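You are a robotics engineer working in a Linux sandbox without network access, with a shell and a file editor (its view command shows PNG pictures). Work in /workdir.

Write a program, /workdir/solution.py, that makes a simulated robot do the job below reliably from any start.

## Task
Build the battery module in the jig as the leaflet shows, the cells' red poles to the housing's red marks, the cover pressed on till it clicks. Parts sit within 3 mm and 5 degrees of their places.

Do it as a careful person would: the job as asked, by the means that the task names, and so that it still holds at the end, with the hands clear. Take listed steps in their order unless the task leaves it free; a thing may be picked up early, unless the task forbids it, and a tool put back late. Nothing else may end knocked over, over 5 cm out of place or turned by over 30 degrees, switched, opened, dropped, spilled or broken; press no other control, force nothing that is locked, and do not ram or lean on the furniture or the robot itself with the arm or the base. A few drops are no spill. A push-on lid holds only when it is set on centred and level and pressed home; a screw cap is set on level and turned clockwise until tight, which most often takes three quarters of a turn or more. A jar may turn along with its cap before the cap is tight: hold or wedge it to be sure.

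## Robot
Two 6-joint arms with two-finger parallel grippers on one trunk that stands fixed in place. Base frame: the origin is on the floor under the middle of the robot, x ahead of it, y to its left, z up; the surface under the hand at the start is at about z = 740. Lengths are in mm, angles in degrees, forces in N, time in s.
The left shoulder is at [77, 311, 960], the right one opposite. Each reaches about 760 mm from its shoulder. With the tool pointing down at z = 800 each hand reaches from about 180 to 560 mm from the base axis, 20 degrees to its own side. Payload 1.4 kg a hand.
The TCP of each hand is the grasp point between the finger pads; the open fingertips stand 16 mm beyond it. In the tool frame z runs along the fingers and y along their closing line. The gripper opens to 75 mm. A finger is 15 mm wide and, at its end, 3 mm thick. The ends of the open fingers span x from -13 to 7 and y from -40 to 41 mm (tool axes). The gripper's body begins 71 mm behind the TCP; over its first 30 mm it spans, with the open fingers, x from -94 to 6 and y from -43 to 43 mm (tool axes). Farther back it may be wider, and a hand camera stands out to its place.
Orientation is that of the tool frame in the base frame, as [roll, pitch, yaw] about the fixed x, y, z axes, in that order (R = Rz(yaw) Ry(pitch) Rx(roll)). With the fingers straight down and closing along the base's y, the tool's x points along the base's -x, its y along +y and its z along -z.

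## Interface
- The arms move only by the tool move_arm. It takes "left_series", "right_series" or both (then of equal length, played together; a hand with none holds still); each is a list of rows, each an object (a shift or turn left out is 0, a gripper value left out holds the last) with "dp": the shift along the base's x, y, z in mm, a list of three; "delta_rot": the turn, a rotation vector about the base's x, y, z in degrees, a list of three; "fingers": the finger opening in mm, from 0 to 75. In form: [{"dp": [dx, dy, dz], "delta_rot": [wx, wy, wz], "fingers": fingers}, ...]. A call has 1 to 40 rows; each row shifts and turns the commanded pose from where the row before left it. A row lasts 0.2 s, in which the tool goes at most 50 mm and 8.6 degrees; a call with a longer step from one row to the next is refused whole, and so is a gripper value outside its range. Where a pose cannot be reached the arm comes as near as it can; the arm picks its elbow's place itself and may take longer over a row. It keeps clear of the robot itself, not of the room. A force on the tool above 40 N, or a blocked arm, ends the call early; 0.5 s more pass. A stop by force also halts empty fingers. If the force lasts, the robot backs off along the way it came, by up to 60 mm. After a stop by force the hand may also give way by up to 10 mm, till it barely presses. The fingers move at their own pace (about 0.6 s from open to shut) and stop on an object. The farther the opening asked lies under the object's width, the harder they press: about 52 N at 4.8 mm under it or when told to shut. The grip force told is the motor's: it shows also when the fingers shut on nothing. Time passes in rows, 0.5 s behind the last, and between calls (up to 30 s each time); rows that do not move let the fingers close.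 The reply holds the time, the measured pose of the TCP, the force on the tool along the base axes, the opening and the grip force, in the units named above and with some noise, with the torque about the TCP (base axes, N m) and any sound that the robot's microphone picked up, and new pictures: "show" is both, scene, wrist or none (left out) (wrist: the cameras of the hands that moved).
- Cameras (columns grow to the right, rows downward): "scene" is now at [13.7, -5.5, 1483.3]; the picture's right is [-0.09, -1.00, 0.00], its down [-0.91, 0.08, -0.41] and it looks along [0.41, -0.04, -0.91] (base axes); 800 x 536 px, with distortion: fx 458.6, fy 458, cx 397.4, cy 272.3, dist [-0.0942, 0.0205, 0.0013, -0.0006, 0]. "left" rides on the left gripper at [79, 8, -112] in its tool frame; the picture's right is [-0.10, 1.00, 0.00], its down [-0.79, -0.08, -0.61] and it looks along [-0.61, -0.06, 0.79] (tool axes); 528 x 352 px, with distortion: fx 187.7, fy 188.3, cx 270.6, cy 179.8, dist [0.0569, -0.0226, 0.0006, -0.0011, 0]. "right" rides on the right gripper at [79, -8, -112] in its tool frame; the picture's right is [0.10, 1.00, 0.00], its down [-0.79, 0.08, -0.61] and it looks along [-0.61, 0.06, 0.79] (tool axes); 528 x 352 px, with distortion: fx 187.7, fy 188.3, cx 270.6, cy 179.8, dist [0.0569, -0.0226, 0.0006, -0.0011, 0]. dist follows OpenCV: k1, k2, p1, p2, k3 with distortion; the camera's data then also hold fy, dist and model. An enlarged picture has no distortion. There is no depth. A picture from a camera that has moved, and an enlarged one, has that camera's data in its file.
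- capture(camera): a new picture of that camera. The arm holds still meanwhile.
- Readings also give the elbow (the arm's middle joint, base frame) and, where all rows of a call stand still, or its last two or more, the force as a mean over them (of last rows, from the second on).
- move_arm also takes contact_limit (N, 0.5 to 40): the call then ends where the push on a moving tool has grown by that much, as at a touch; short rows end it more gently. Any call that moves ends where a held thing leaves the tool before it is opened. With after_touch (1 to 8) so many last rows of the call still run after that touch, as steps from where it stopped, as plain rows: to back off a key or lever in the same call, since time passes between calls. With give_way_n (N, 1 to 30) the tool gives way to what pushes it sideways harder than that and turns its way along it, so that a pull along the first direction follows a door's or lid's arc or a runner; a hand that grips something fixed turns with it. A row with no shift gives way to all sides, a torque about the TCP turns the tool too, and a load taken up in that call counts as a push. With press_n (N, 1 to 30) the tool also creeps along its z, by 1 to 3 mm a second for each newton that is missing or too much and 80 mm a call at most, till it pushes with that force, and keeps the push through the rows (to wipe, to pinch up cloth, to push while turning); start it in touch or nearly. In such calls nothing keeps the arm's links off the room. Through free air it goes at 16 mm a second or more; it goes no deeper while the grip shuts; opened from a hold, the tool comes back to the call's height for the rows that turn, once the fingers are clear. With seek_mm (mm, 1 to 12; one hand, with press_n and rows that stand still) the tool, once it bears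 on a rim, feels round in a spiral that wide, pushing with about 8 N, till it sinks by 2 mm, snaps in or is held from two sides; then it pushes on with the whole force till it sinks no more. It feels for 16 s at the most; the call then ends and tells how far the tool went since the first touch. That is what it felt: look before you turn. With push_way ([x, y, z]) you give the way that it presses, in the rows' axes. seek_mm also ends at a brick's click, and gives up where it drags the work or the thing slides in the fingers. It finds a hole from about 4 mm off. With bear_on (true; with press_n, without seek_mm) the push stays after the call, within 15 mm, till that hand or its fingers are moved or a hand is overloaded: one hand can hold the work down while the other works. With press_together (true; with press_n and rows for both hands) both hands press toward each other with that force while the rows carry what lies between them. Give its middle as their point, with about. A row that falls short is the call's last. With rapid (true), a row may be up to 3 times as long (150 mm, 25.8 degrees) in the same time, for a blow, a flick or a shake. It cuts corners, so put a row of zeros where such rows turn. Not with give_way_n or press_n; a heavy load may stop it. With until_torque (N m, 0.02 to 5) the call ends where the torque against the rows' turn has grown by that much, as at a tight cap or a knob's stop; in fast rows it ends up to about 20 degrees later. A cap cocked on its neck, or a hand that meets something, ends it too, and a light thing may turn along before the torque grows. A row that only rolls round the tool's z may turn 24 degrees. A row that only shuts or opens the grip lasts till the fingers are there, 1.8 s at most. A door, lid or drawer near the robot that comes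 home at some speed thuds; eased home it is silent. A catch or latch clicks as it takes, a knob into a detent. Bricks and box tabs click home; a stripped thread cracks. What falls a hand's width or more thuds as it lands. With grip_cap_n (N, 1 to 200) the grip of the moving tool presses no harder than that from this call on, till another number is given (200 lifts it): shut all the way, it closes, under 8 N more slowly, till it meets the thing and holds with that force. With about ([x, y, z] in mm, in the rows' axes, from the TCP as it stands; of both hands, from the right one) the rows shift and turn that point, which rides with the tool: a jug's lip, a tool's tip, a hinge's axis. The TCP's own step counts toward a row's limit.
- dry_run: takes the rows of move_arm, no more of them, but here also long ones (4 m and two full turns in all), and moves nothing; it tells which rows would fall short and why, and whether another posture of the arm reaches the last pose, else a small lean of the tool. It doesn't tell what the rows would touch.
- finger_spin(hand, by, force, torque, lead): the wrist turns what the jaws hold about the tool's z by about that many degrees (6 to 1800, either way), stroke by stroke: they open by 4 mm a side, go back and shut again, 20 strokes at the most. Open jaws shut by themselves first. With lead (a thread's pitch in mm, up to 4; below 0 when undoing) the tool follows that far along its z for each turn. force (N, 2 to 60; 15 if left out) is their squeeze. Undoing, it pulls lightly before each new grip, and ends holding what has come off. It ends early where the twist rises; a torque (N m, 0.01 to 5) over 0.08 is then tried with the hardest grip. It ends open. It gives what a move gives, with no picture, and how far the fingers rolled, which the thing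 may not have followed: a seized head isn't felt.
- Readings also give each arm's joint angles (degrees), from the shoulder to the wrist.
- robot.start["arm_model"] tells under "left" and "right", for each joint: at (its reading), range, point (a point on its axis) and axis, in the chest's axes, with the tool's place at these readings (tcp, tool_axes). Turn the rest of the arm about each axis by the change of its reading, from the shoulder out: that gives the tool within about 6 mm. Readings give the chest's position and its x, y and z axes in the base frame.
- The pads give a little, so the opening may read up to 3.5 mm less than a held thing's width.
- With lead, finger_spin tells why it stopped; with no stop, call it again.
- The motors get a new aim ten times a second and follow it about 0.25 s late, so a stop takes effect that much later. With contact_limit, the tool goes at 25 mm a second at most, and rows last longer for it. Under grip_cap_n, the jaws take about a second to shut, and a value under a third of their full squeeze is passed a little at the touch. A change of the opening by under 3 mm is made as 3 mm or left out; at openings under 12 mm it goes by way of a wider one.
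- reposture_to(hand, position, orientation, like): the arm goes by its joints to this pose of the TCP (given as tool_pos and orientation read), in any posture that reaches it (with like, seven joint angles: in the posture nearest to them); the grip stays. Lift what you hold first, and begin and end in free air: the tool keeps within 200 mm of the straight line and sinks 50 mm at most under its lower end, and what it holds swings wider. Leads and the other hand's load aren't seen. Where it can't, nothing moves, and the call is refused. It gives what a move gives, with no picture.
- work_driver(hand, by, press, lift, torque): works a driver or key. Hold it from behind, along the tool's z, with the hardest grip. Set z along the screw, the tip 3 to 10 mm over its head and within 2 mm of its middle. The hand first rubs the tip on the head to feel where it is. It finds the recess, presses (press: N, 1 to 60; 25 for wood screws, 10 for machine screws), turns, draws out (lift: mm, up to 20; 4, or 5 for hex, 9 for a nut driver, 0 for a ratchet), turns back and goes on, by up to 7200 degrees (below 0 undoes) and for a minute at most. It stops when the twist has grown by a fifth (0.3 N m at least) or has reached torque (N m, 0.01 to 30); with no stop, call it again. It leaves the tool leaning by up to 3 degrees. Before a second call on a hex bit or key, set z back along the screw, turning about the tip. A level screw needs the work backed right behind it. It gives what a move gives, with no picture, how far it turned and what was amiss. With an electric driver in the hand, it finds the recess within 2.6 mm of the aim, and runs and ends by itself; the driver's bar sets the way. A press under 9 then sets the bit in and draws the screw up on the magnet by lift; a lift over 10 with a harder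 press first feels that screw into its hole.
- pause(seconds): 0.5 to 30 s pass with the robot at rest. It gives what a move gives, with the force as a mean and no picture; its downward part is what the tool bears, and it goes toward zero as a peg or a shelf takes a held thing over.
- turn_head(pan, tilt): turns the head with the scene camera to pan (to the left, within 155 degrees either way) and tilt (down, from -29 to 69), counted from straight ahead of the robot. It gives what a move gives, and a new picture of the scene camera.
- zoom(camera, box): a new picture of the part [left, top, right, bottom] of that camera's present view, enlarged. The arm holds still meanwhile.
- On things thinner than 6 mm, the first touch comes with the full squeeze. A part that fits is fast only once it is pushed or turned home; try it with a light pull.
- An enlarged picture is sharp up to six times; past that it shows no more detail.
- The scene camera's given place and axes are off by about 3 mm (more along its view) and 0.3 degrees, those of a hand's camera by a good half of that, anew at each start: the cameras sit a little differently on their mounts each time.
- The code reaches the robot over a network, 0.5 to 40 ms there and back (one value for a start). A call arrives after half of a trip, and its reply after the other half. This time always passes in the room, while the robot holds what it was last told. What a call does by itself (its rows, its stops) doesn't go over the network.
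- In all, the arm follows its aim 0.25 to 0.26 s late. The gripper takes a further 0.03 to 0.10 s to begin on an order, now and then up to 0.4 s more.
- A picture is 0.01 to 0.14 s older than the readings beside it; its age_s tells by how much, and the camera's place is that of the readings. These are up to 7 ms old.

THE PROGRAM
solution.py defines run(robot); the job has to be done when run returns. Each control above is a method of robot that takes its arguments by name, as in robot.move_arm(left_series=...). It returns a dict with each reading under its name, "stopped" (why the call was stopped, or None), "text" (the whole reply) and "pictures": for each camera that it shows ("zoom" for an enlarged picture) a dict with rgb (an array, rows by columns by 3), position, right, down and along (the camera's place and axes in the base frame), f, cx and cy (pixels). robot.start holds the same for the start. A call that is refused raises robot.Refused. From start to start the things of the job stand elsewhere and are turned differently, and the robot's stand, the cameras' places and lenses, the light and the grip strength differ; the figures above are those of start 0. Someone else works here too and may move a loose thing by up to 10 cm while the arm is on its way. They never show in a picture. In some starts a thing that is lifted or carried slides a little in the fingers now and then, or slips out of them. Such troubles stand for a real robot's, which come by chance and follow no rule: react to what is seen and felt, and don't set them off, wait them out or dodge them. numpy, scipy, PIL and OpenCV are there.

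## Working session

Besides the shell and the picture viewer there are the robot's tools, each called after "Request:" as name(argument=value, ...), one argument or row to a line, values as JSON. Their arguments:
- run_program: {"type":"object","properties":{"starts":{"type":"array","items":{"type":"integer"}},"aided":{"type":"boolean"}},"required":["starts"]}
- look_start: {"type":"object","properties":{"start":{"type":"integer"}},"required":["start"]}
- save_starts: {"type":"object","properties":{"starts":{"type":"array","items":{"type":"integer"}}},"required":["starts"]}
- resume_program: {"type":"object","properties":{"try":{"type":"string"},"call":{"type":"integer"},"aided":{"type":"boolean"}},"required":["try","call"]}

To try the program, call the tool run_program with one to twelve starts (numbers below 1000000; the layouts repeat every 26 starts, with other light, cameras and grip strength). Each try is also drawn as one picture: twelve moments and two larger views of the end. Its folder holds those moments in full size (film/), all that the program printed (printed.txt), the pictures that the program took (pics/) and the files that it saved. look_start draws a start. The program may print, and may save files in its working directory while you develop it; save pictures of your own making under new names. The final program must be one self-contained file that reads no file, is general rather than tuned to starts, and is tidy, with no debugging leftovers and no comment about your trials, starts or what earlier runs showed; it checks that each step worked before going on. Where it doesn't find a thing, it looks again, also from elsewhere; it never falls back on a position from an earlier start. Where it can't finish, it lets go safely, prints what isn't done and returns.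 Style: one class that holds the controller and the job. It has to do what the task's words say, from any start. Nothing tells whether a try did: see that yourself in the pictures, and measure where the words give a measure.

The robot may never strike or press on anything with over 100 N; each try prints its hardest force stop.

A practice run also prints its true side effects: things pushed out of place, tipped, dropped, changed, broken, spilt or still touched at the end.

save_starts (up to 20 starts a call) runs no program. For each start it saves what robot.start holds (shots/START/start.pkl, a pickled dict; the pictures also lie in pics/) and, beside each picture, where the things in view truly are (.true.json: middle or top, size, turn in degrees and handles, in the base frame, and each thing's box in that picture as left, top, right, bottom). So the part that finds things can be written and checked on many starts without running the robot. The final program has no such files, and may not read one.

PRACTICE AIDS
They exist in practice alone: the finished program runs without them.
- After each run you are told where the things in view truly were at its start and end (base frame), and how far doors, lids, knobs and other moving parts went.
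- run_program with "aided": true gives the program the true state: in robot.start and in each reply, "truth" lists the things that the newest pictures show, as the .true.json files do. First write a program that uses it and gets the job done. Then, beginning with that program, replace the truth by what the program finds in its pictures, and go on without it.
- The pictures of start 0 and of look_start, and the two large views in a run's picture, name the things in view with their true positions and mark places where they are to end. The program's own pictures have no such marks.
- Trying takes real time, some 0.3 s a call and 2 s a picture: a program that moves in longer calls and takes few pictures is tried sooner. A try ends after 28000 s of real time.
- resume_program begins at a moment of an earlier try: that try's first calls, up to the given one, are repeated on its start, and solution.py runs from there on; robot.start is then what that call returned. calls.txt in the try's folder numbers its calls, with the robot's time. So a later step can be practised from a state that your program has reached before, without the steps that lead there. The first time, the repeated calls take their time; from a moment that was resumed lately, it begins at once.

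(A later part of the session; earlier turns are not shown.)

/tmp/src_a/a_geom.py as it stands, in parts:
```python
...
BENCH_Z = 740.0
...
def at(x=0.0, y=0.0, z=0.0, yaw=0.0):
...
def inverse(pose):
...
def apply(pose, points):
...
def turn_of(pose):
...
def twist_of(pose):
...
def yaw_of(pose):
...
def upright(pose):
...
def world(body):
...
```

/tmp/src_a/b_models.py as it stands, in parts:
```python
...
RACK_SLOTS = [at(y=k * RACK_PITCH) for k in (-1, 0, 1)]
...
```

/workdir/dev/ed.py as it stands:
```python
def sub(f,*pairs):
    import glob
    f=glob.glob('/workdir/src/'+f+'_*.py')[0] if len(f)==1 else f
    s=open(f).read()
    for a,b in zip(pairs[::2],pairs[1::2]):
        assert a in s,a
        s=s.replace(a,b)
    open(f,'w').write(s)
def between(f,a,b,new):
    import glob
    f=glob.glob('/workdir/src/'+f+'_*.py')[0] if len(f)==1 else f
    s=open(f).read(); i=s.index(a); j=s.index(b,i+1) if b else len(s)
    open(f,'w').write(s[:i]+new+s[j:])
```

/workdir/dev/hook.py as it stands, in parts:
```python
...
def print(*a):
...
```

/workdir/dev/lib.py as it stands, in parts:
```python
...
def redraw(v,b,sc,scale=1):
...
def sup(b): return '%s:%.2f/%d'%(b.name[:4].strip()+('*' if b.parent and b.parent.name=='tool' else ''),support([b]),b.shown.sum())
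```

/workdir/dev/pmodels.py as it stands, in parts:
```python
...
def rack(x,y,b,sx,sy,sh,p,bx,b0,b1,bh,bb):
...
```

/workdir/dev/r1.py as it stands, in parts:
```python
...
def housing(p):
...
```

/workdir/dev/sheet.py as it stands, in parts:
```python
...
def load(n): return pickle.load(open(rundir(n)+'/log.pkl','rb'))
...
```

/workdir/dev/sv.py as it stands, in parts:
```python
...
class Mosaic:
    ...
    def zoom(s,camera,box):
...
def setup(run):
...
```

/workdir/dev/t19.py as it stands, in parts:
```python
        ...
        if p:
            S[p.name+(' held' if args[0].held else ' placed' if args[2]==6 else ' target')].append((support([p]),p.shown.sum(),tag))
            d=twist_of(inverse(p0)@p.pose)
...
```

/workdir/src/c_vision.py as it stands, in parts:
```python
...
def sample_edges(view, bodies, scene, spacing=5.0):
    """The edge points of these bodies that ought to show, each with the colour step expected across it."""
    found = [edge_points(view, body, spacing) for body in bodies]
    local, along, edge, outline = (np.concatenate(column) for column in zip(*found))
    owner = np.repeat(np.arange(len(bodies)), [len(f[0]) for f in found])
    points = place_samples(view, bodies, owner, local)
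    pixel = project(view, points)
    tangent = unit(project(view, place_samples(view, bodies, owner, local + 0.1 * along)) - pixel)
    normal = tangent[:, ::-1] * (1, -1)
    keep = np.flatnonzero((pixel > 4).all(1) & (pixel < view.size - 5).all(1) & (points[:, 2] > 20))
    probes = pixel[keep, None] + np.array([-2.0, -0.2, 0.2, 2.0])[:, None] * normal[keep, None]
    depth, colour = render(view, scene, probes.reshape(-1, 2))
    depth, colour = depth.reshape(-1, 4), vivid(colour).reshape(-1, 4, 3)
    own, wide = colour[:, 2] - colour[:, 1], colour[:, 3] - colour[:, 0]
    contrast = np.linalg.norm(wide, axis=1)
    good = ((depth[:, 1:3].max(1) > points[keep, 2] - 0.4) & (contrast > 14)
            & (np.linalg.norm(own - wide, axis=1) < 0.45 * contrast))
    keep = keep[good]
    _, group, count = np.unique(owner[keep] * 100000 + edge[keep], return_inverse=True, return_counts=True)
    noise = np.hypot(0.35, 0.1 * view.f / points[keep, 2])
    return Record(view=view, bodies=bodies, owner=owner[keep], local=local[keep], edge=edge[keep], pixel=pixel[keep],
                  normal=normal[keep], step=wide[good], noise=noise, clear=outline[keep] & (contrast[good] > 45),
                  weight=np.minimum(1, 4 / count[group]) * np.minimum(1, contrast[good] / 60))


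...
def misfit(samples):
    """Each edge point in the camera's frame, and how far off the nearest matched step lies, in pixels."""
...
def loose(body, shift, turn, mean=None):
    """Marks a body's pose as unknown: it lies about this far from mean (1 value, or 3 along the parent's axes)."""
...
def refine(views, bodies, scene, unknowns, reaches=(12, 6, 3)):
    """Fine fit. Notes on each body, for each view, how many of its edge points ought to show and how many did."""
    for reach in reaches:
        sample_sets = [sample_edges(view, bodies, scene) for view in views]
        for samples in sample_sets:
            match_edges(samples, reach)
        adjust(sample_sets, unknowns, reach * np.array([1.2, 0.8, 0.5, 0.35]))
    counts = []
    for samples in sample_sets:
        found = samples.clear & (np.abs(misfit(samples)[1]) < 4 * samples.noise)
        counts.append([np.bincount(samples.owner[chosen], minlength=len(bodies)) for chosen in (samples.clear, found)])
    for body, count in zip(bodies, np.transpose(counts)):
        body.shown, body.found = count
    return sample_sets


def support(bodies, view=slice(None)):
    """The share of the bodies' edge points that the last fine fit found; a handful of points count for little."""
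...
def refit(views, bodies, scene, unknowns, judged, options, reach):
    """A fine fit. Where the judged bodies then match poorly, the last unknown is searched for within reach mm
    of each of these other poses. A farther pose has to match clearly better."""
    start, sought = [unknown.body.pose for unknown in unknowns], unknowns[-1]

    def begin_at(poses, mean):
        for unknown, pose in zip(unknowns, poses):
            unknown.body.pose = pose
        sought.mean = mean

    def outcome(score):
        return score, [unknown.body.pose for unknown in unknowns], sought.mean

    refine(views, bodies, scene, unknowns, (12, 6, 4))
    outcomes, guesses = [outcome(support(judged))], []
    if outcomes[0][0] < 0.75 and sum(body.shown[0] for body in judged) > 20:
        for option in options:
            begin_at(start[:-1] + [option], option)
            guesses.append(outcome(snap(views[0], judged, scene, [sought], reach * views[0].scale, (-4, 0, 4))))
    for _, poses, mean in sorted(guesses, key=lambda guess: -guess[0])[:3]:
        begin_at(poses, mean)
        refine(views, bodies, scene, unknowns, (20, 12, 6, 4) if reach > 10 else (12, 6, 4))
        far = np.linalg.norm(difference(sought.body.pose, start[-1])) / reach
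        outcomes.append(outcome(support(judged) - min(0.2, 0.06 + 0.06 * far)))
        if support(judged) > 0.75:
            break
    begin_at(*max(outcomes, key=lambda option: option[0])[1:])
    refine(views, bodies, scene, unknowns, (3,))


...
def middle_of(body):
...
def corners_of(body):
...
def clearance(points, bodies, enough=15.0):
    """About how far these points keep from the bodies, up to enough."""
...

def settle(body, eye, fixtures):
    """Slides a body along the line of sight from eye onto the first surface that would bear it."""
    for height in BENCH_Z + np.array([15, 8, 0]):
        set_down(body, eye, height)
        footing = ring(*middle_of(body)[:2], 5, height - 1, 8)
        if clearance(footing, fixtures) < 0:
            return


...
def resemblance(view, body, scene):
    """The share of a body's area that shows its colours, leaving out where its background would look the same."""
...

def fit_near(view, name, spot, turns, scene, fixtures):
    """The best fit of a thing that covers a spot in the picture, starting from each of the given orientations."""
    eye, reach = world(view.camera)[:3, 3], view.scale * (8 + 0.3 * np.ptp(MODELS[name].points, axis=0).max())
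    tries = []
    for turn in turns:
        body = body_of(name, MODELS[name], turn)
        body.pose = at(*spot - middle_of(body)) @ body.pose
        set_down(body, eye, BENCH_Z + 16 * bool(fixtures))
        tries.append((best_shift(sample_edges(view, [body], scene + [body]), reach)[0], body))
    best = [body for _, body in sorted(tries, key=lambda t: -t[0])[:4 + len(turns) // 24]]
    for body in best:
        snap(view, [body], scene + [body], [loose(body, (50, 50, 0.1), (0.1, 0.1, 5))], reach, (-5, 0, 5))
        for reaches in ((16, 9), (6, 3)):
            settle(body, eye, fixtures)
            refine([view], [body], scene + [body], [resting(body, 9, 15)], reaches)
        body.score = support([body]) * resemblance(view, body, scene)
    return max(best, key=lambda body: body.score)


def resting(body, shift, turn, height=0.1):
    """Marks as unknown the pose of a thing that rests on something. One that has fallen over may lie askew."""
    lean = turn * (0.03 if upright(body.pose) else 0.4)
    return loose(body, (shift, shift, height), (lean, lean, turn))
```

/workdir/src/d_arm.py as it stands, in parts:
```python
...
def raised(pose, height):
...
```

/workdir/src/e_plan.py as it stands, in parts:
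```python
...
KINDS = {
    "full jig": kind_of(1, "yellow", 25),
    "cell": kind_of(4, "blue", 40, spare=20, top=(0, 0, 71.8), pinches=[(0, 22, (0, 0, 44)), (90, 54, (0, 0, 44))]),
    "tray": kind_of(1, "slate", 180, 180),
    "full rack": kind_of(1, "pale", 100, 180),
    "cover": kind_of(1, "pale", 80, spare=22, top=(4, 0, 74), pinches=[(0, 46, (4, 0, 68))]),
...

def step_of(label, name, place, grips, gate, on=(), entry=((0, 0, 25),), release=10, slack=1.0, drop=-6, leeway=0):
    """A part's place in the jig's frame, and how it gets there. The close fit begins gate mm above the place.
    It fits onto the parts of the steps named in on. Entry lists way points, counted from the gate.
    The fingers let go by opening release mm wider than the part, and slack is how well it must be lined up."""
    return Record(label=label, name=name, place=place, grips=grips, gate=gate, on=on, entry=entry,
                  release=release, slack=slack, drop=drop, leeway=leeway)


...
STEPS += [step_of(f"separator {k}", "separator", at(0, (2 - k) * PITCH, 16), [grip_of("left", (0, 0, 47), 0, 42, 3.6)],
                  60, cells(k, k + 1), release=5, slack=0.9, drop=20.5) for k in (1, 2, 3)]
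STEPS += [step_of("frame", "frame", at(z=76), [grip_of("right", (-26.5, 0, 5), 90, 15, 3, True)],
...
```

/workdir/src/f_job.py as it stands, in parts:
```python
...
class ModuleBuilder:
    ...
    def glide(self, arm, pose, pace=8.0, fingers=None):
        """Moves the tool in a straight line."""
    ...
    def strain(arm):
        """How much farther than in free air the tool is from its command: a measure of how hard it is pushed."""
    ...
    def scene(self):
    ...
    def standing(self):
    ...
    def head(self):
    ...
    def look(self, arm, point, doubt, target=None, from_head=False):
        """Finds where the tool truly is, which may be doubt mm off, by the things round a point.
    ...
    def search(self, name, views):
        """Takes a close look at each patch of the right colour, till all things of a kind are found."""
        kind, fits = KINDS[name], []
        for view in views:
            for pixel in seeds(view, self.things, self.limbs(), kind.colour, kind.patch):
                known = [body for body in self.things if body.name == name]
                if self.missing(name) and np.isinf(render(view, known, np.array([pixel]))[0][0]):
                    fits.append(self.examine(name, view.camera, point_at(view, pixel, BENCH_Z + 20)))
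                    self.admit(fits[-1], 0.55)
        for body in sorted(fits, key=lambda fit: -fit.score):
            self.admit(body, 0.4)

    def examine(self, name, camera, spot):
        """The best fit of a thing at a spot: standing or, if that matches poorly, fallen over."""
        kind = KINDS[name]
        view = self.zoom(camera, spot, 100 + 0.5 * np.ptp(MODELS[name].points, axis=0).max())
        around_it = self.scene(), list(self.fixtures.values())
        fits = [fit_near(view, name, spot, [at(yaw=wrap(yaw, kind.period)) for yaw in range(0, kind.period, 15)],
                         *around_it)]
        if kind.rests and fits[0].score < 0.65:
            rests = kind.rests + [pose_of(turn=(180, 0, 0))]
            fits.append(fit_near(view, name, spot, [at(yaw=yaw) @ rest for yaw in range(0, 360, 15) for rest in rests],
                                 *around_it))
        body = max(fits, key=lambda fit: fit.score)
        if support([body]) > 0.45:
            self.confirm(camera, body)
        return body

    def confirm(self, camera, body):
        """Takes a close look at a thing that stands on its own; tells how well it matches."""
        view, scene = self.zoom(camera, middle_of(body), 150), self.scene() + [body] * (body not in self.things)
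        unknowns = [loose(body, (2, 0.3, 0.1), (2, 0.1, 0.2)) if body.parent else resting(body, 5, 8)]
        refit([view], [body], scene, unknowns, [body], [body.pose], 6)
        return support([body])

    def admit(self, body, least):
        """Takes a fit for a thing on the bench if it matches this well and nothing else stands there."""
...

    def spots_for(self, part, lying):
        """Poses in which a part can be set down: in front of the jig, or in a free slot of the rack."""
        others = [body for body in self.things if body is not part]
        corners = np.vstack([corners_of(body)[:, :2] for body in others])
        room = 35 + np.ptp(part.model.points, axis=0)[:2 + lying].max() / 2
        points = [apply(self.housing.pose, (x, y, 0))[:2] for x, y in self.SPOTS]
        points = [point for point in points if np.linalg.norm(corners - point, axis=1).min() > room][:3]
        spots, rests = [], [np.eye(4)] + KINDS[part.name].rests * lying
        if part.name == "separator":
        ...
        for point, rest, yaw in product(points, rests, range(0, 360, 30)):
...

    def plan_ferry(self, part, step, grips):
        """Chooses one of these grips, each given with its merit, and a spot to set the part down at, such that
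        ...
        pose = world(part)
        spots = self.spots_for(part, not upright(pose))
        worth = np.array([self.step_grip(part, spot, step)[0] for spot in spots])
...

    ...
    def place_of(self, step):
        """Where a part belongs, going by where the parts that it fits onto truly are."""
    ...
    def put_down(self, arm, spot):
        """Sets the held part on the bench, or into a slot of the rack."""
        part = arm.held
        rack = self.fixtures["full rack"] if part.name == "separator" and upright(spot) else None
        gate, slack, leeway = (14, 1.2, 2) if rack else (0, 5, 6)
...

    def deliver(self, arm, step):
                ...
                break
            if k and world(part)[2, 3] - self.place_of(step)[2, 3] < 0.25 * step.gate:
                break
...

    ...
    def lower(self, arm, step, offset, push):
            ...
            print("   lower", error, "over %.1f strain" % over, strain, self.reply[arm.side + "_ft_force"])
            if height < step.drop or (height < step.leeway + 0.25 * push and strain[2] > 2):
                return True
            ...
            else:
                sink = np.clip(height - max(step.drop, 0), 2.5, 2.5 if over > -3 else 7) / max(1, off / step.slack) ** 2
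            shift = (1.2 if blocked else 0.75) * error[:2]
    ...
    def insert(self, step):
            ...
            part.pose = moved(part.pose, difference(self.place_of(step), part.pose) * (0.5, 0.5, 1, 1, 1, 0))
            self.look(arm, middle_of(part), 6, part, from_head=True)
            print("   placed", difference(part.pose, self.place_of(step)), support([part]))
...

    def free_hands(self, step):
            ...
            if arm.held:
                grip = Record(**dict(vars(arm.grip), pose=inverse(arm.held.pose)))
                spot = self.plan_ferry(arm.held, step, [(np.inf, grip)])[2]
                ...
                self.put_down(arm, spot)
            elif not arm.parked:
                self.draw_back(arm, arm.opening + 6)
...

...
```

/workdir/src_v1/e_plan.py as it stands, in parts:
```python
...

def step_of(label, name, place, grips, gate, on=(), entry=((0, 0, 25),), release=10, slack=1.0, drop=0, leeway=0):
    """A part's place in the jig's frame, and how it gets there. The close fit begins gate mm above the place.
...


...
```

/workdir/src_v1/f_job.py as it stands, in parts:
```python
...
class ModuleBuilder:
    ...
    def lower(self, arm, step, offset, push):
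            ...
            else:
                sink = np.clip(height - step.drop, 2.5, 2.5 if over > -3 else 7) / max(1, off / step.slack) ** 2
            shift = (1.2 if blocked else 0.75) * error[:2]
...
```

```bash
cd /workdir/dev; python - <<'E'
from ed import *
sub('e','drop=-6, leeway=0','drop=0, leeway=0','drop=20.5','drop=21')
sub('f','np.clip(height - max(step.drop, 0), 2.5,','np.clip(height - step.drop, 2.5,',
'if height < step.drop or (height < step.leeway + 0.25 * push and strain[2] > 2):','if height < (step.drop or step.leeway + 0.25 * push) and (step.drop or strain[2] > 2):',
'self.place_of(step)[2, 3] < 0.25 * step.gate:','self.place_of(step)[2, 3] < max(0.25 * step.gate, step.drop + 3):',
'self.look(arm, middle_of(part), 6, part, from_head=True)','self.look(arm, middle_of(part), 4, part, from_head=True)',
'around_it = self.scene(), list(self.fixtures.values())','around_it = self.scene(), [*self.fixtures.values(), *self.placed.values()]')
between('f','    def spots_for(','    def plan_ferry(','''    def free_points(self, room):
        """Up to three points in front of the jig with this much room round them, or else the one with the most."""
        corners = np.vstack([corners_of(body)[:, :2] for body in self.standing() if body is not room.part])
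''')
between('f','    def free_points(','    def plan_ferry(','''    def bench_spots(self, part, turns):
        """Poses with these orientations in which a part rests in front of the jig, where it has the most room."""
        corners = np.vstack([corners_of(body)[:, :2] for body in self.things if body is not part])
        shapes = [apply(turn, part.model.points) for turn in turns]
        room = 30 + max((np.ptp(shape[:, :2], axis=0).max() / 2 for shape in shapes), default=0)
        points = [apply(self.housing.pose, (x, y, 0))[:2] for x, y in self.SPOTS]
        gaps = [min(room, np.linalg.norm(corners - point, axis=1).min()) for point in points]
        points = [point for point, gap in zip(points, gaps) if gap == max(gaps)][:3]
        return [at(*point - (shape.min(0) + shape.max(0))[:2] / 2, BENCH_Z - shape[:, 2].min()) @ turn
                for point in points for turn, shape in zip(turns, shapes)]

    def spots_for(self, part):
        """Poses in which a part can be set down: on the bench, or in a free slot of the rack."""
        rests, slots = [] if upright(world(part)) else KINDS[part.name].rests, []
        if part.name == "separator":
            others = [body for body in self.things if body is not part]
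            slots = [self.fixtures["full rack"].pose @ slot @ at(yaw=yaw) for slot in RACK_SLOTS for yaw in (0, 180)]
            slots = [slot for slot in slots if clearance(apply(slot, [(0, 0, 35)]), others) > 8]
        else:
            rests = [np.eye(4)] + rests
        return slots + self.bench_spots(part, [at(yaw=yaw) @ rest for rest in rests for yaw in range(0, 360, 30)])

''')
sub('f','spots = self.spots_for(part, not upright(pose))','spots = self.spots_for(part)')
between('f','''                grip = Record(**dict(vars(arm.grip), pose=inverse''','''            elif not arm.parked:''','''                self.glide(arm, raised(arm.tool.pose, 45), 4)
                grip = Record(**dict(vars(arm.grip), pose=inverse(arm.held.pose)))
                spot = self.plan_ferry(arm.held, step, [(np.inf, grip)])[2]
                self.put_down(arm, self.bench_spots(arm.held, [world(arm.held)])[0] if spot is None else spot)
''')
sub('f','''        rack = self.fixtures["full rack"] if part.name == "separator" and upright(spot) else None''',
'''        rack = self.fixtures["full rack"] if apply(spot, part.model.points)[:, 2].min() > BENCH_Z + 4 else None''')
sub('c','''        outcomes.append(outcome(support(judged) - min(0.2, 0.06 + 0.06 * far)))''',
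'''        chance = 5 / (1 + sum(body.shown.sum() for body in judged))
        outcomes.append(outcome(support(judged) - chance - min(0.2, 0.04 + 0.06 * far)))''',
'''def settle(body, eye, fixtures):''','def settle(body, eye, bearers):',
'np.array([15, 8, 0]):','np.array([87, 15, 8, 0]):','5, height - 1, 8)','5, height - 4.5, 8)','clearance(footing, fixtures)','clearance(footing, bearers)',
'turns, scene, fixtures):','turns, scene, bearers):','16 * bool(fixtures)','16 * bool(bearers)','settle(body, eye, fixtures)','settle(body, eye, bearers)')
sub('t19.py',"' placed' if args[2]==6","' placed' if args[2] in (4,6) and args[4]")
E
cd ..; python mk.py dev; cd dev; cat t11.py | head -30; timeout 500 python sv.py 23_3 23_6 | tail -8 | cut -c1-200
```

```text
from sv import *
for run in RUNS:
    b=ModuleBuilder.__new__(ModuleBuilder); vars(b).update(pickle.load(open('sv_%s.pkl'%run,'rb'))); out=[]; t=time.time()
    for step in STEPS:
        for _ in range(4):
            part,grip,spot=b.choose(step); m=b.grip_merit(part,world(part),grip)
            tool=world(part)@grip.pose
            if spot is None: break
            out.append('(%s %s%d t%.0f m%.0f)'%(step.label[:3],grip.side[0],grip.width,np.degrees(np.arccos(-tool[2,2]))*-np.sign(tool[2,0]),m)); attach(part,None); part.pose=spot
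        out.append('%s:%.0f'%(step.label[:2],m))
        attach(part,None); part.pose=b.place_of(step); b.accept(part,step)
    print(run,*out,'t%.0f'%np.degrees(np.arccos(-tool[2,2])),'%ds'%(time.time()-t))
23_3 pics 52 29s missing [] wrong [] low ['tray 0.38', 'tray 0.45', 'bar 0.54'] false ['board 0.27', 'black pillar 0.27'] board z 741
23_6 pics 41 16s missing [] wrong [] low ['tray 0.36', 'tray 0.45', 'full rack 0.59'] false ['red pillar 0.04', 'red pillar 0.03'] board z 740
```

```bash
cd /workdir/dev; cat sv.py | head -60; (timeout 560 python sv.py 23_1 23_4 23_5 23_7 23_8 > /tmp/a.txt & timeout 560 python sv.py 23_9 23_10 23_11 22_0 22_2 > /tmp/b.txt; wait); cat /tmp/a.txt /tmp/b.txt | cut -c1-200
```

```text
"""offline survey on mosaics of saved head pictures"""
from lib import *
def truth_of(start):
    j=json.load(open('/workdir/shots/%d/pics/000_scene.true.json'%(start%26)))['things']; return j
TN={'cell':'prismatic cell','separator':'cell separator','frame':'pole frame','board':'sense board','bar':'bus bar','red pillar':'red terminal pillar','black pillar':'black terminal pillar','cover':'vented cover'}
FIX={'full jig':(515,-50),'tray':(505,-295),'full rack':(620,185)}
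def is_true(b,truth):
    if b.name in FIX: return np.linalg.norm(b.pose[:2,3]-FIX[b.name])<22 and abs(wrap(yaw_of(b.pose),KINDS[b.name].period))<4
    return any(t['name']==TN[b.name] and np.linalg.norm(middle_of(b)[:2]-t['centre'][:2])<20 and (upright(world(b))==(t['tilt']<20)) and (not upright(world(b)) or abs(wrap(yaw_of(world(b))-t['yaw']-90,KINDS[b.name].period))<8) for t in truth)
class Mosaic:
    Refused=KeyError
    def __init__(s,pics,lens): s.pics=sorted(pics,key=lambda p:p['f']); s.lens=lens; s.n=0
    def zoom(s,camera,box):
        L=s.lens; K=np.array([[L['f'],0,L['cx']],[0,L['f'],L['cy']],[0,0,1]]); l,t,r,b=box; s.n+=1
        c=cv2.undistortPoints(np.array([[l,t],[r,t],[l,b],[r,b]],float)[:,None],K,np.array(L['dist'],float))[:,0]
        lo,hi=c.min(0),c.max(0); f=min(800/(hi-lo)[0],536/(hi-lo)[1]); cx,cy=np.array([400,268])-f*(lo+hi)/2
        out=np.zeros((536,800,3),np.uint8)+np.uint8(100)
        for p in s.pics:
            k=p['f']/f; M=np.array([[k,0,p['cx']-.5-k*(cx-.5)],[0,k,p['cy']-.5-k*(cy-.5)]])
            w=cv2.warpAffine(p['rgb'],M,(800,536),flags=cv2.WARP_INVERSE_MAP|cv2.INTER_CUBIC,borderMode=cv2.BORDER_REPLICATE)
            m=cv2.warpAffine(np.ones(p['rgb'].shape[:2],np.float32),M,(800,536),flags=cv2.WARP_INVERSE_MAP|cv2.INTER_LINEAR)>.999
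            out[m]=w[m]
        return {'pictures':{'zoom':{**L,'f':f,'cx':cx,'cy':cy,'rgb':out}}}
def setup(run):
    calls=[l.split() for l in open(rundir(run)+'/calls.txt')]; first=next(int(c[0]) for c in calls[3:] if c[-1]!='zoom' and int(c[0])>8)
    pics=[]
    for n in range(6,first):
        try: p=pic(run,n)
        except IndexError: continue
        if p['position'][2]>1400: p['rgb']=np.ascontiguousarray(p['rgb']); pics.append(p)
    st=pickle.load(open('/workdir/shots/0/start.pkl','rb'))
    L=json.load(open(rundir(run)+'/pics/000_scene.json')); r=Mosaic(pics,{**pics[0],**{k:L[k] for k in ('f','cx','cy','dist')}}); r.start=st; b=ModuleBuilder(r); b.lenses['scene']=r.lens
    rep=dict(st)
    for side in SIDES:
        p=mirrored(side,b.PARK); rep[side+'_tool_pos']=p[:3,3]; rep[side+'_orientation']=Rotation.from_matrix(p[:3,:3]).as_euler('xyz',degrees=True)
    b.take_readings(rep); b.park=lambda *a:None
    def stop(*a): raise StopIteration
    b.travel=stop
    return b
RUNS=['22_0','22_2']+['23_%d'%k for k in (1,3,4,5,6,7,8,9,10,11)]
if __name__=='__main__':
    import lib; lib.VIV=float(os.environ.get('VIV',1))
    verbose='-v' in sys.argv
    for run in [a for a in sys.argv[1:] if a[0]!='-'] or RUNS:
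        b=setup(run); truth=truth_of(int(run.split('_')[1])); ex=b.examine; fits=[]
        def examine(name,*a):
            f=ex(name,*a); fits.append((f.name,f.score,is_true(f,truth)))
            if verbose: print('   ',is_true(f,truth),sup(f),'%.2f'%f.score,getattr(f,'dbg',''),twist_of(f.pose).round(0))
            return f
        b.examine=examine; t=time.time()
        try: b.take_stock()
        except (StopIteration,RuntimeError): pass
        d={k:v for k,v in vars(b).items() if k not in('robot','reply','examine','park','travel')}; pickle.dump(d,open('/workdir/dev/sv_%s.pkl'%run,'wb'))
        print(run,'pics',b.robot.n,'%ds'%(time.time()-t),'missing',list(filter(b.missing,KINDS)),'wrong',[x.name for x in b.things if x.name!='housing' and not is_true(x,truth)],
              'low',['%s %.2f'%f[:2] for f in sorted([f for f in fits if f[2]],key=lambda f:f[1])[:3]],'false',['%s %.2f'%f[:2] for f in sorted([f for f in fits if not f[2]],key=lambda f:-f[1])[:2]],'board z %.0f'%sum(x.pose[2,3] for x in b.things if x.name=='board'),flush=True)
23_1 pics 66 48s missing [] wrong [] low ['bar 0.02', 'tray 0.37', 'bar 0.52'] false ['black pillar 0.39', 'board 0.35'] board z 741
23_4 pics 36 19s missing [] wrong [] low ['bar 0.56', 'full rack 0.61', 'bar 0.64'] false ['black pillar 0.14', 'board 0.00'] board z 755
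23_5 pics 66 44s missing [] wrong [] low ['full rack 0.64', 'cell 0.66', 'bar 0.68'] false ['board 0.39', 'frame 0.37'] board z 755
23_7 pics 38 15s missing [] wrong [] low ['tray 0.36', 'tray 0.43', 'full rack 0.58'] false ['black pillar 0.31'] board z 740
23_8 pics 33 16s missing [] wrong [] low ['bar 0.58', 'full rack 0.62', 'bar 0.63'] false ['red pillar 0.02'] board z 755
23_9 pics 36 16s missing [] wrong [] low ['tray 0.30', 'full rack 0.56', 'cell 0.66'] false ['board 0.00'] board z 740
23_10 pics 58 39s missing [] wrong [] low ['bar 0.03', 'bar 0.48', 'bar 0.48'] false ['board 0.27', 'board 0.22'] board z 755
23_11 pics 51 36s missing [] wrong [] low ['tray 0.46', 'full rack 0.59', 'bar 0.69'] false ['black pillar 0.14', 'board 0.12'] board z 755
22_0 pics 58 40s missing [] wrong [] low ['bar 0.60', 'full rack 0.65', 'tray 0.73'] false ['black pillar 0.37', 'board 0.31'] board z 755
22_2 pics 38 17s missing [] wrong [] low ['bar 0.59', 'full rack 0.62', 'cell 0.70'] false ['black pillar 0.31', 'cover 0.13'] board z 755
```

```bash
cd /workdir/dev; python sv.py -v 23_7 23_9 | grep -E "tray|boar" | sed -E 's/ +/ /g'; python - <<'E'
from sv import *
ims=[]
for run in ('23_7','23_9'):
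    b=setup(run); vars(b).update(pickle.load(open('sv_%s.pkl'%run,'rb'))); t=b.fixtures['tray']
    v=b.zoom(b.head(),middle_of(t),180); bs=[x for x in b.things if x.name in('tray','board')]; ims.append(redraw(v,bs,b.scene())[110:420,100:700])
cv2.imwrite('../pics/a.png',np.hstack(ims)[...,::-1])
E
```

```text
 True tray:0.82/115 0.36 [ 501. -293. 749. 1. 1. 0.]
 True boar:0.97/118 0.71 [ 536. -249. 740. -1. 0. -1.]
 True tray:0.75/118 0.43 [ 501. -293. 749. 1. 1. 0.]
23_7 pics 38 13s missing [] wrong [] low ['tray 0.36', 'tray 0.43', 'full rack 0.58'] false ['black pillar 0.31'] board z 740
 True tray:0.37/74 0.30 [ 504. -293. 750. 1. 1. -1.]
 False boar:0.07/11 0.00 [ 459. 97. 740. 0. -0. -117.]
 True boar:0.97/116 0.72 [ 536. -249. 740. -1. -0. -1.]
 True tray:0.79/117 0.80 [ 502. -293. 750. 2. -1. 1.]
23_9 pics 36 13s missing [] wrong [] low ['tray 0.30', 'full rack 0.56', 'cell 0.66'] false ['board 0.00'] board z 740
```

View /workdir/pics/a.png

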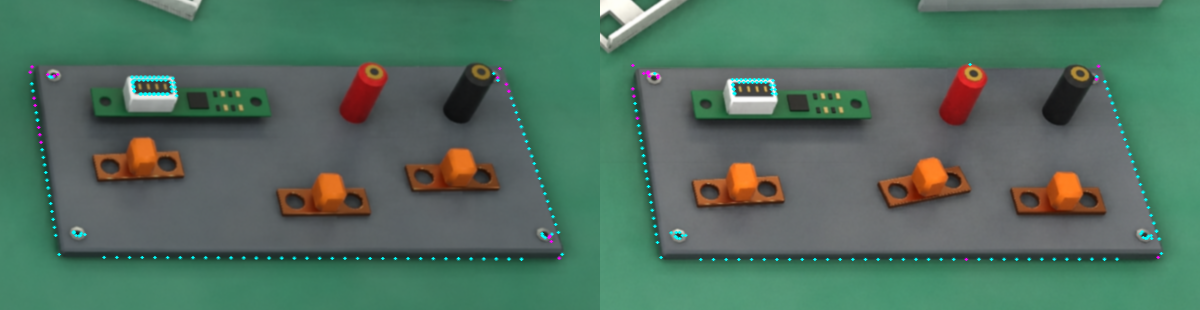

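```bash
cd /workdir/dev; grep -h "has full" ../runs/026_start*/log.txt | sort -u | cut -c1-100 | head -8; python - <<'E'
from ed import *
sub('c','< 0.45 * contrast))','< 0.55 * contrast))')
between('c','def resting(',None,'''def resting(body, shift, turn, height=0.1):
    """Marks as unknown the pose of a thing that rests on something. One that has fallen over may lie askew."""
    if upright(body.pose):
        return loose(body, (shift, shift, height), (0.1, 0.1, turn), at(*body.pose[:3, 3], yaw_of(body.pose)))
    return loose(body, (shift, shift, height), (0.4 * turn, 0.4 * turn, turn))
''')
sub('f','''        if support([body]) > 0.45:
            self.confirm(camera, body)''','''        if body.score > 0.2:
            self.confirm(camera, body)''',
'''        refit([view], [body], scene, unknowns, [body], [body.pose], 6)
''','''        refit([view], [body], scene + [body], unknowns, [body], [body.pose], 6)
        body.score = support([body]) * resemblance(view, body, scene)
''','''self.zoom(camera, middle_of(body), 150), self.scene() + [body] * (body not in self.things)''',
'''self.zoom(camera, middle_of(body), 150), [other for other in self.scene() if other is not body]''')
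sub('sv.py',"'board z %.0f'%","'tilt %.1f'%max(np.abs(turn_of(x.pose@at(yaw=-yaw_of(x.pose)))).max() for x in b.things),'board z %.0f'%")
E
(timeout 560 python sv.py 23_1 23_4 23_5 23_7 23_8 23_3 > /tmp/a.txt & timeout 560 python sv.py 23_9 23_10 23_11 22_0 22_2 23_6 > /tmp/b.txt; wait); cat /tmp/a.txt /tmp/b.txt | tr -d "'" | cut -c1-200
```

```text
   has full jig [505.  -49.6 748.3  -0.2   0.8  -0.3] full:0.00/8 
   has full jig [505.  -49.6 748.3  -0.2   0.8  -0.3] full:0.86/536 
   has full jig [505.  -49.6 748.3  -0.2   0.8  -0.3] full:0.92/338 
   has full jig [505.  -49.6 748.3  -0.2   0.8  -0.3] full:0.94/184 
   has full jig [509.5 -59.5 747.9  -0.2   0.1  -0.3] full:0.46/24 
   has full jig [509.5 -59.5 747.9  -0.2   0.1  -0.3] full:0.48/21 
   has full jig [509.5 -59.5 747.9  -0.2   0.1  -0.3] full:0.50/24 
   has full jig [509.5 -59.5 747.9  -0.2   0.1  -0.3] full:0.52/25 
23_1 pics 56 41s missing [] wrong [] low [bar 0.57, full rack 0.62, bar 0.68] false [black pillar 0.36, board 0.26] tilt 0.2 board z 755
23_4 pics 40 29s missing [] wrong [] low [bar 0.50, bar 0.50, full rack 0.58] false [black pillar 0.14, bar 0.02] tilt 0.6 board z 755
23_5 pics 70 62s missing [] wrong [frame] low [full rack 0.59, cell 0.67, bar 0.71] false [frame 0.69, board 0.38] tilt 81.6 board z 755
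23_7 pics 34 17s missing [] wrong [] low [full rack 0.56, bar 0.58, tray 0.59] false [black pillar 0.33] tilt 0.6 board z 755
23_8 pics 33 17s missing [] wrong [] low [full rack 0.59, bar 0.61, bar 0.67] false [red pillar 0.02] tilt 0.2 board z 755
23_3 pics 46 29s missing [] wrong [] low [tray 0.59, full rack 0.59, bar 0.60] false [board 0.27, black pillar 0.27] tilt 0.8 board z 755
23_9 pics 33 17s missing [] wrong [] low [tray 0.49, full rack 0.57, cell 0.66] false [board 0.00] tilt 0.8 board z 755
23_10 pics 45 27s missing [] wrong [] low [bar 0.59, full rack 0.61, bar 0.65] false [board 0.34, board 0.26] tilt 0.2 board z 755
23_11 pics 50 48s missing [] wrong [] low [full rack 0.59, bar 0.66, cell 0.67] false [black pillar 0.17, black pillar 0.15] tilt 0.2 board z 755
22_0 pics 58 47s missing [] wrong [] low [full rack 0.62, bar 0.67, tray 0.71] false [black pillar 0.32, board 0.29] tilt 0.2 board z 755
22_2 pics 38 21s missing [] wrong [] low [bar 0.57, full rack 0.59, tray 0.62] false [black pillar 0.30, cover 0.13] tilt 0.6 board z 755
23_6 pics 37 20s missing [] wrong [] low [tray 0.52, full rack 0.59, cell 0.67] false [red pillar 0.03, red pillar 0.03] tilt 0.7 board z 748
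```

```bash
cd /workdir/dev; python - <<'E'
from ed import *
sub('c','(0.1, 0.1, turn), at(','(0.02, 0.02, turn), at(')
from sv import *
ims=[]
for run in ('23_5',):
    b=setup(run); vars(b).update(pickle.load(open('sv_%s.pkl'%run,'rb'))); t=[x for x in b.things if x.name=='frame'][0]; print(twist_of(t.pose),sup(t))
    v=b.zoom(b.head(),middle_of(t),250); ims.append(redraw(v,[t],b.scene())[60:460,100:700])
cv2.imwrite('../pics/a.png',np.hstack(ims)[...,::-1])
E
```

```text
[ 737.71   62.57  791.9    -7.13  118.24 -125.47] fram:0.72/242
```

View /workdir/pics/a.png

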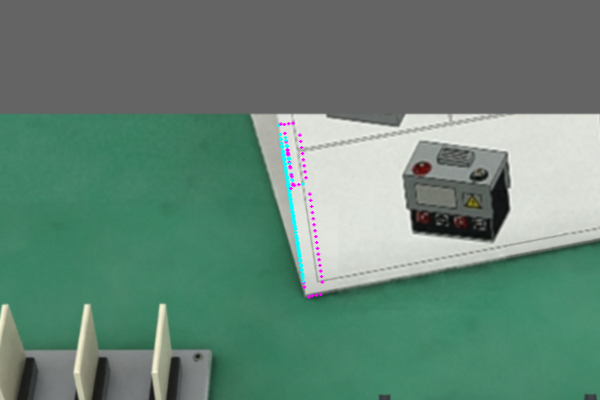

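```bash
cd /workdir/dev; python - <<'E'
from ed import *
sub('c','''    noise = np.hypot(0.35, 0.1 * view.f / points[keep, 2])
''','''    noise = np.hypot(0.35, 0.1 * view.f / points[keep, 2])
    clear = np.flatnonzero(outline[keep] & (contrast[good] > 45))
    clear = clear[np.unique(pixel[keep[clear]] // 4, axis=0, return_index=True)[1]]
''','clear=outline[keep] & (contrast[good] > 45),','clear=clear,',
'''        found = samples.clear & (np.abs(misfit(samples)[1]) < 4 * samples.noise)''','''        found = samples.clear[(np.abs(misfit(samples)[1]) < 4 * samples.noise)[samples.clear]]''')
sub('f','self.admit(fits[-1], 0.55)','self.admit(fits[-1], 0.55 if upright(fits[-1].pose) else 0.75)')
E
(timeout 560 python sv.py 23_1 23_4 23_5 23_7 23_8 23_3 > /tmp/a.txt & timeout 560 python sv.py 23_9 23_10 23_11 22_0 22_2 23_6 > /tmp/b.txt; wait); cat /tmp/a.txt /tmp/b.txt | tr -d "'" | cut -c1-200; cd ..; python mk.py dev
```

```text
23_1 pics 57 42s missing [] wrong [] low [bar 0.56, full rack 0.62, bar 0.68] false [black pillar 0.35, board 0.27] tilt 0.0 board z 755
23_4 pics 35 18s missing [] wrong [] low [tray 0.49, bar 0.58, full rack 0.59] false [black pillar 0.17, board 0.00] tilt 0.1 board z 755
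23_5 pics 70 57s missing [] wrong [] low [full rack 0.59, cell 0.66, bar 0.71] false [frame 0.55, black pillar 0.44] tilt 0.0 board z 755
23_7 pics 34 20s missing [] wrong [] low [tray 0.47, full rack 0.57, bar 0.64] false [black pillar 0.31] tilt 0.1 board z 755
23_8 pics 33 18s missing [] wrong [] low [full rack 0.60, bar 0.61, bar 0.67] false [red pillar 0.02] tilt 0.0 board z 755
23_3 pics 46 31s missing [] wrong [] low [tray 0.47, full rack 0.58, bar 0.59] false [board 0.26, board 0.25] tilt 0.1 board z 755
23_9 pics 33 17s missing [] wrong [] low [tray 0.44, full rack 0.57, cell 0.65] false [board 0.00] tilt 0.1 board z 755
23_10 pics 52 37s missing [] wrong [] low [bar 0.49, bar 0.51, bar 0.52] false [board 0.26, board 0.21] tilt 0.0 board z 755
23_11 pics 50 41s missing [] wrong [] low [full rack 0.59, bar 0.65, cell 0.67] false [black pillar 0.13, black pillar 0.11] tilt 0.0 board z 755
22_0 pics 58 50s missing [] wrong [] low [full rack 0.61, bar 0.67, tray 0.71] false [black pillar 0.32, board 0.29] tilt 0.0 board z 755
22_2 pics 39 20s missing [] wrong [] low [full rack 0.58, tray 0.61, bar 0.64] false [black pillar 0.29, cover 0.22] tilt 0.1 board z 755
23_6 pics 37 20s missing [] wrong [] low [tray 0.51, full rack 0.59, cell 0.66] false [red pillar 0.03, red pillar 0.03] tilt 0.0 board z 748
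```

```bash
cd /workdir/dev; python - <<'E'
from ed import *
sub('f','self.admit(body, 0.4)','self.admit(body, 0.4 if kind.grips else 0.3)')
E
cd ..; python mk.py dev; df -h /workdir | tail -1; du -sh runs; cd dev; timeout 400 python t11.py 2>&1 | cut -c1-220 | head -4
```

```text
/dev/vda        252G   12G   70G  15% /
11G	runs
22_0 ce:14 (cel l22 t15 m15) ce:14 (cel l54 t-0 m14) ce:14 (cel l22 t15 m15) ce:15 se:14 se:14 se:14 fr:10 bo:15 ba:15 ba:15 ba:15 re:14 bl:15 co:14 t50 1s
22_2 (cel l22 t15 m15) ce:14 (cel l22 t15 m15) ce:14 (cel l54 t-0 m14) ce:14 (cel l54 t15 m15) ce:15 se:14 se:14 se:14 fr:10 bo:15 ba:15 ba:15 ba:15 re:14 bl:15 co:14 t50 1s
23_1 ce:14 (cel l22 t15 m15) ce:14 (cel l54 t15 m15) ce:14 (cel l22 t15 m15) ce:15 se:14 se:14 se:14 fr:5 bo:15 ba:15 ba:15 ba:15 re:14 bl:15 co:12 t65 2s
23_3 ce:14 (cel l22 t15 m15) ce:14 (cel l54 t15 m15) ce:14 (cel l22 t15 m15) ce:15 se:14 se:14 se:14 fr:11 bo:15 ba:15 ba:15 ba:15 re:14 bl:15 co:14 t40 1s
```

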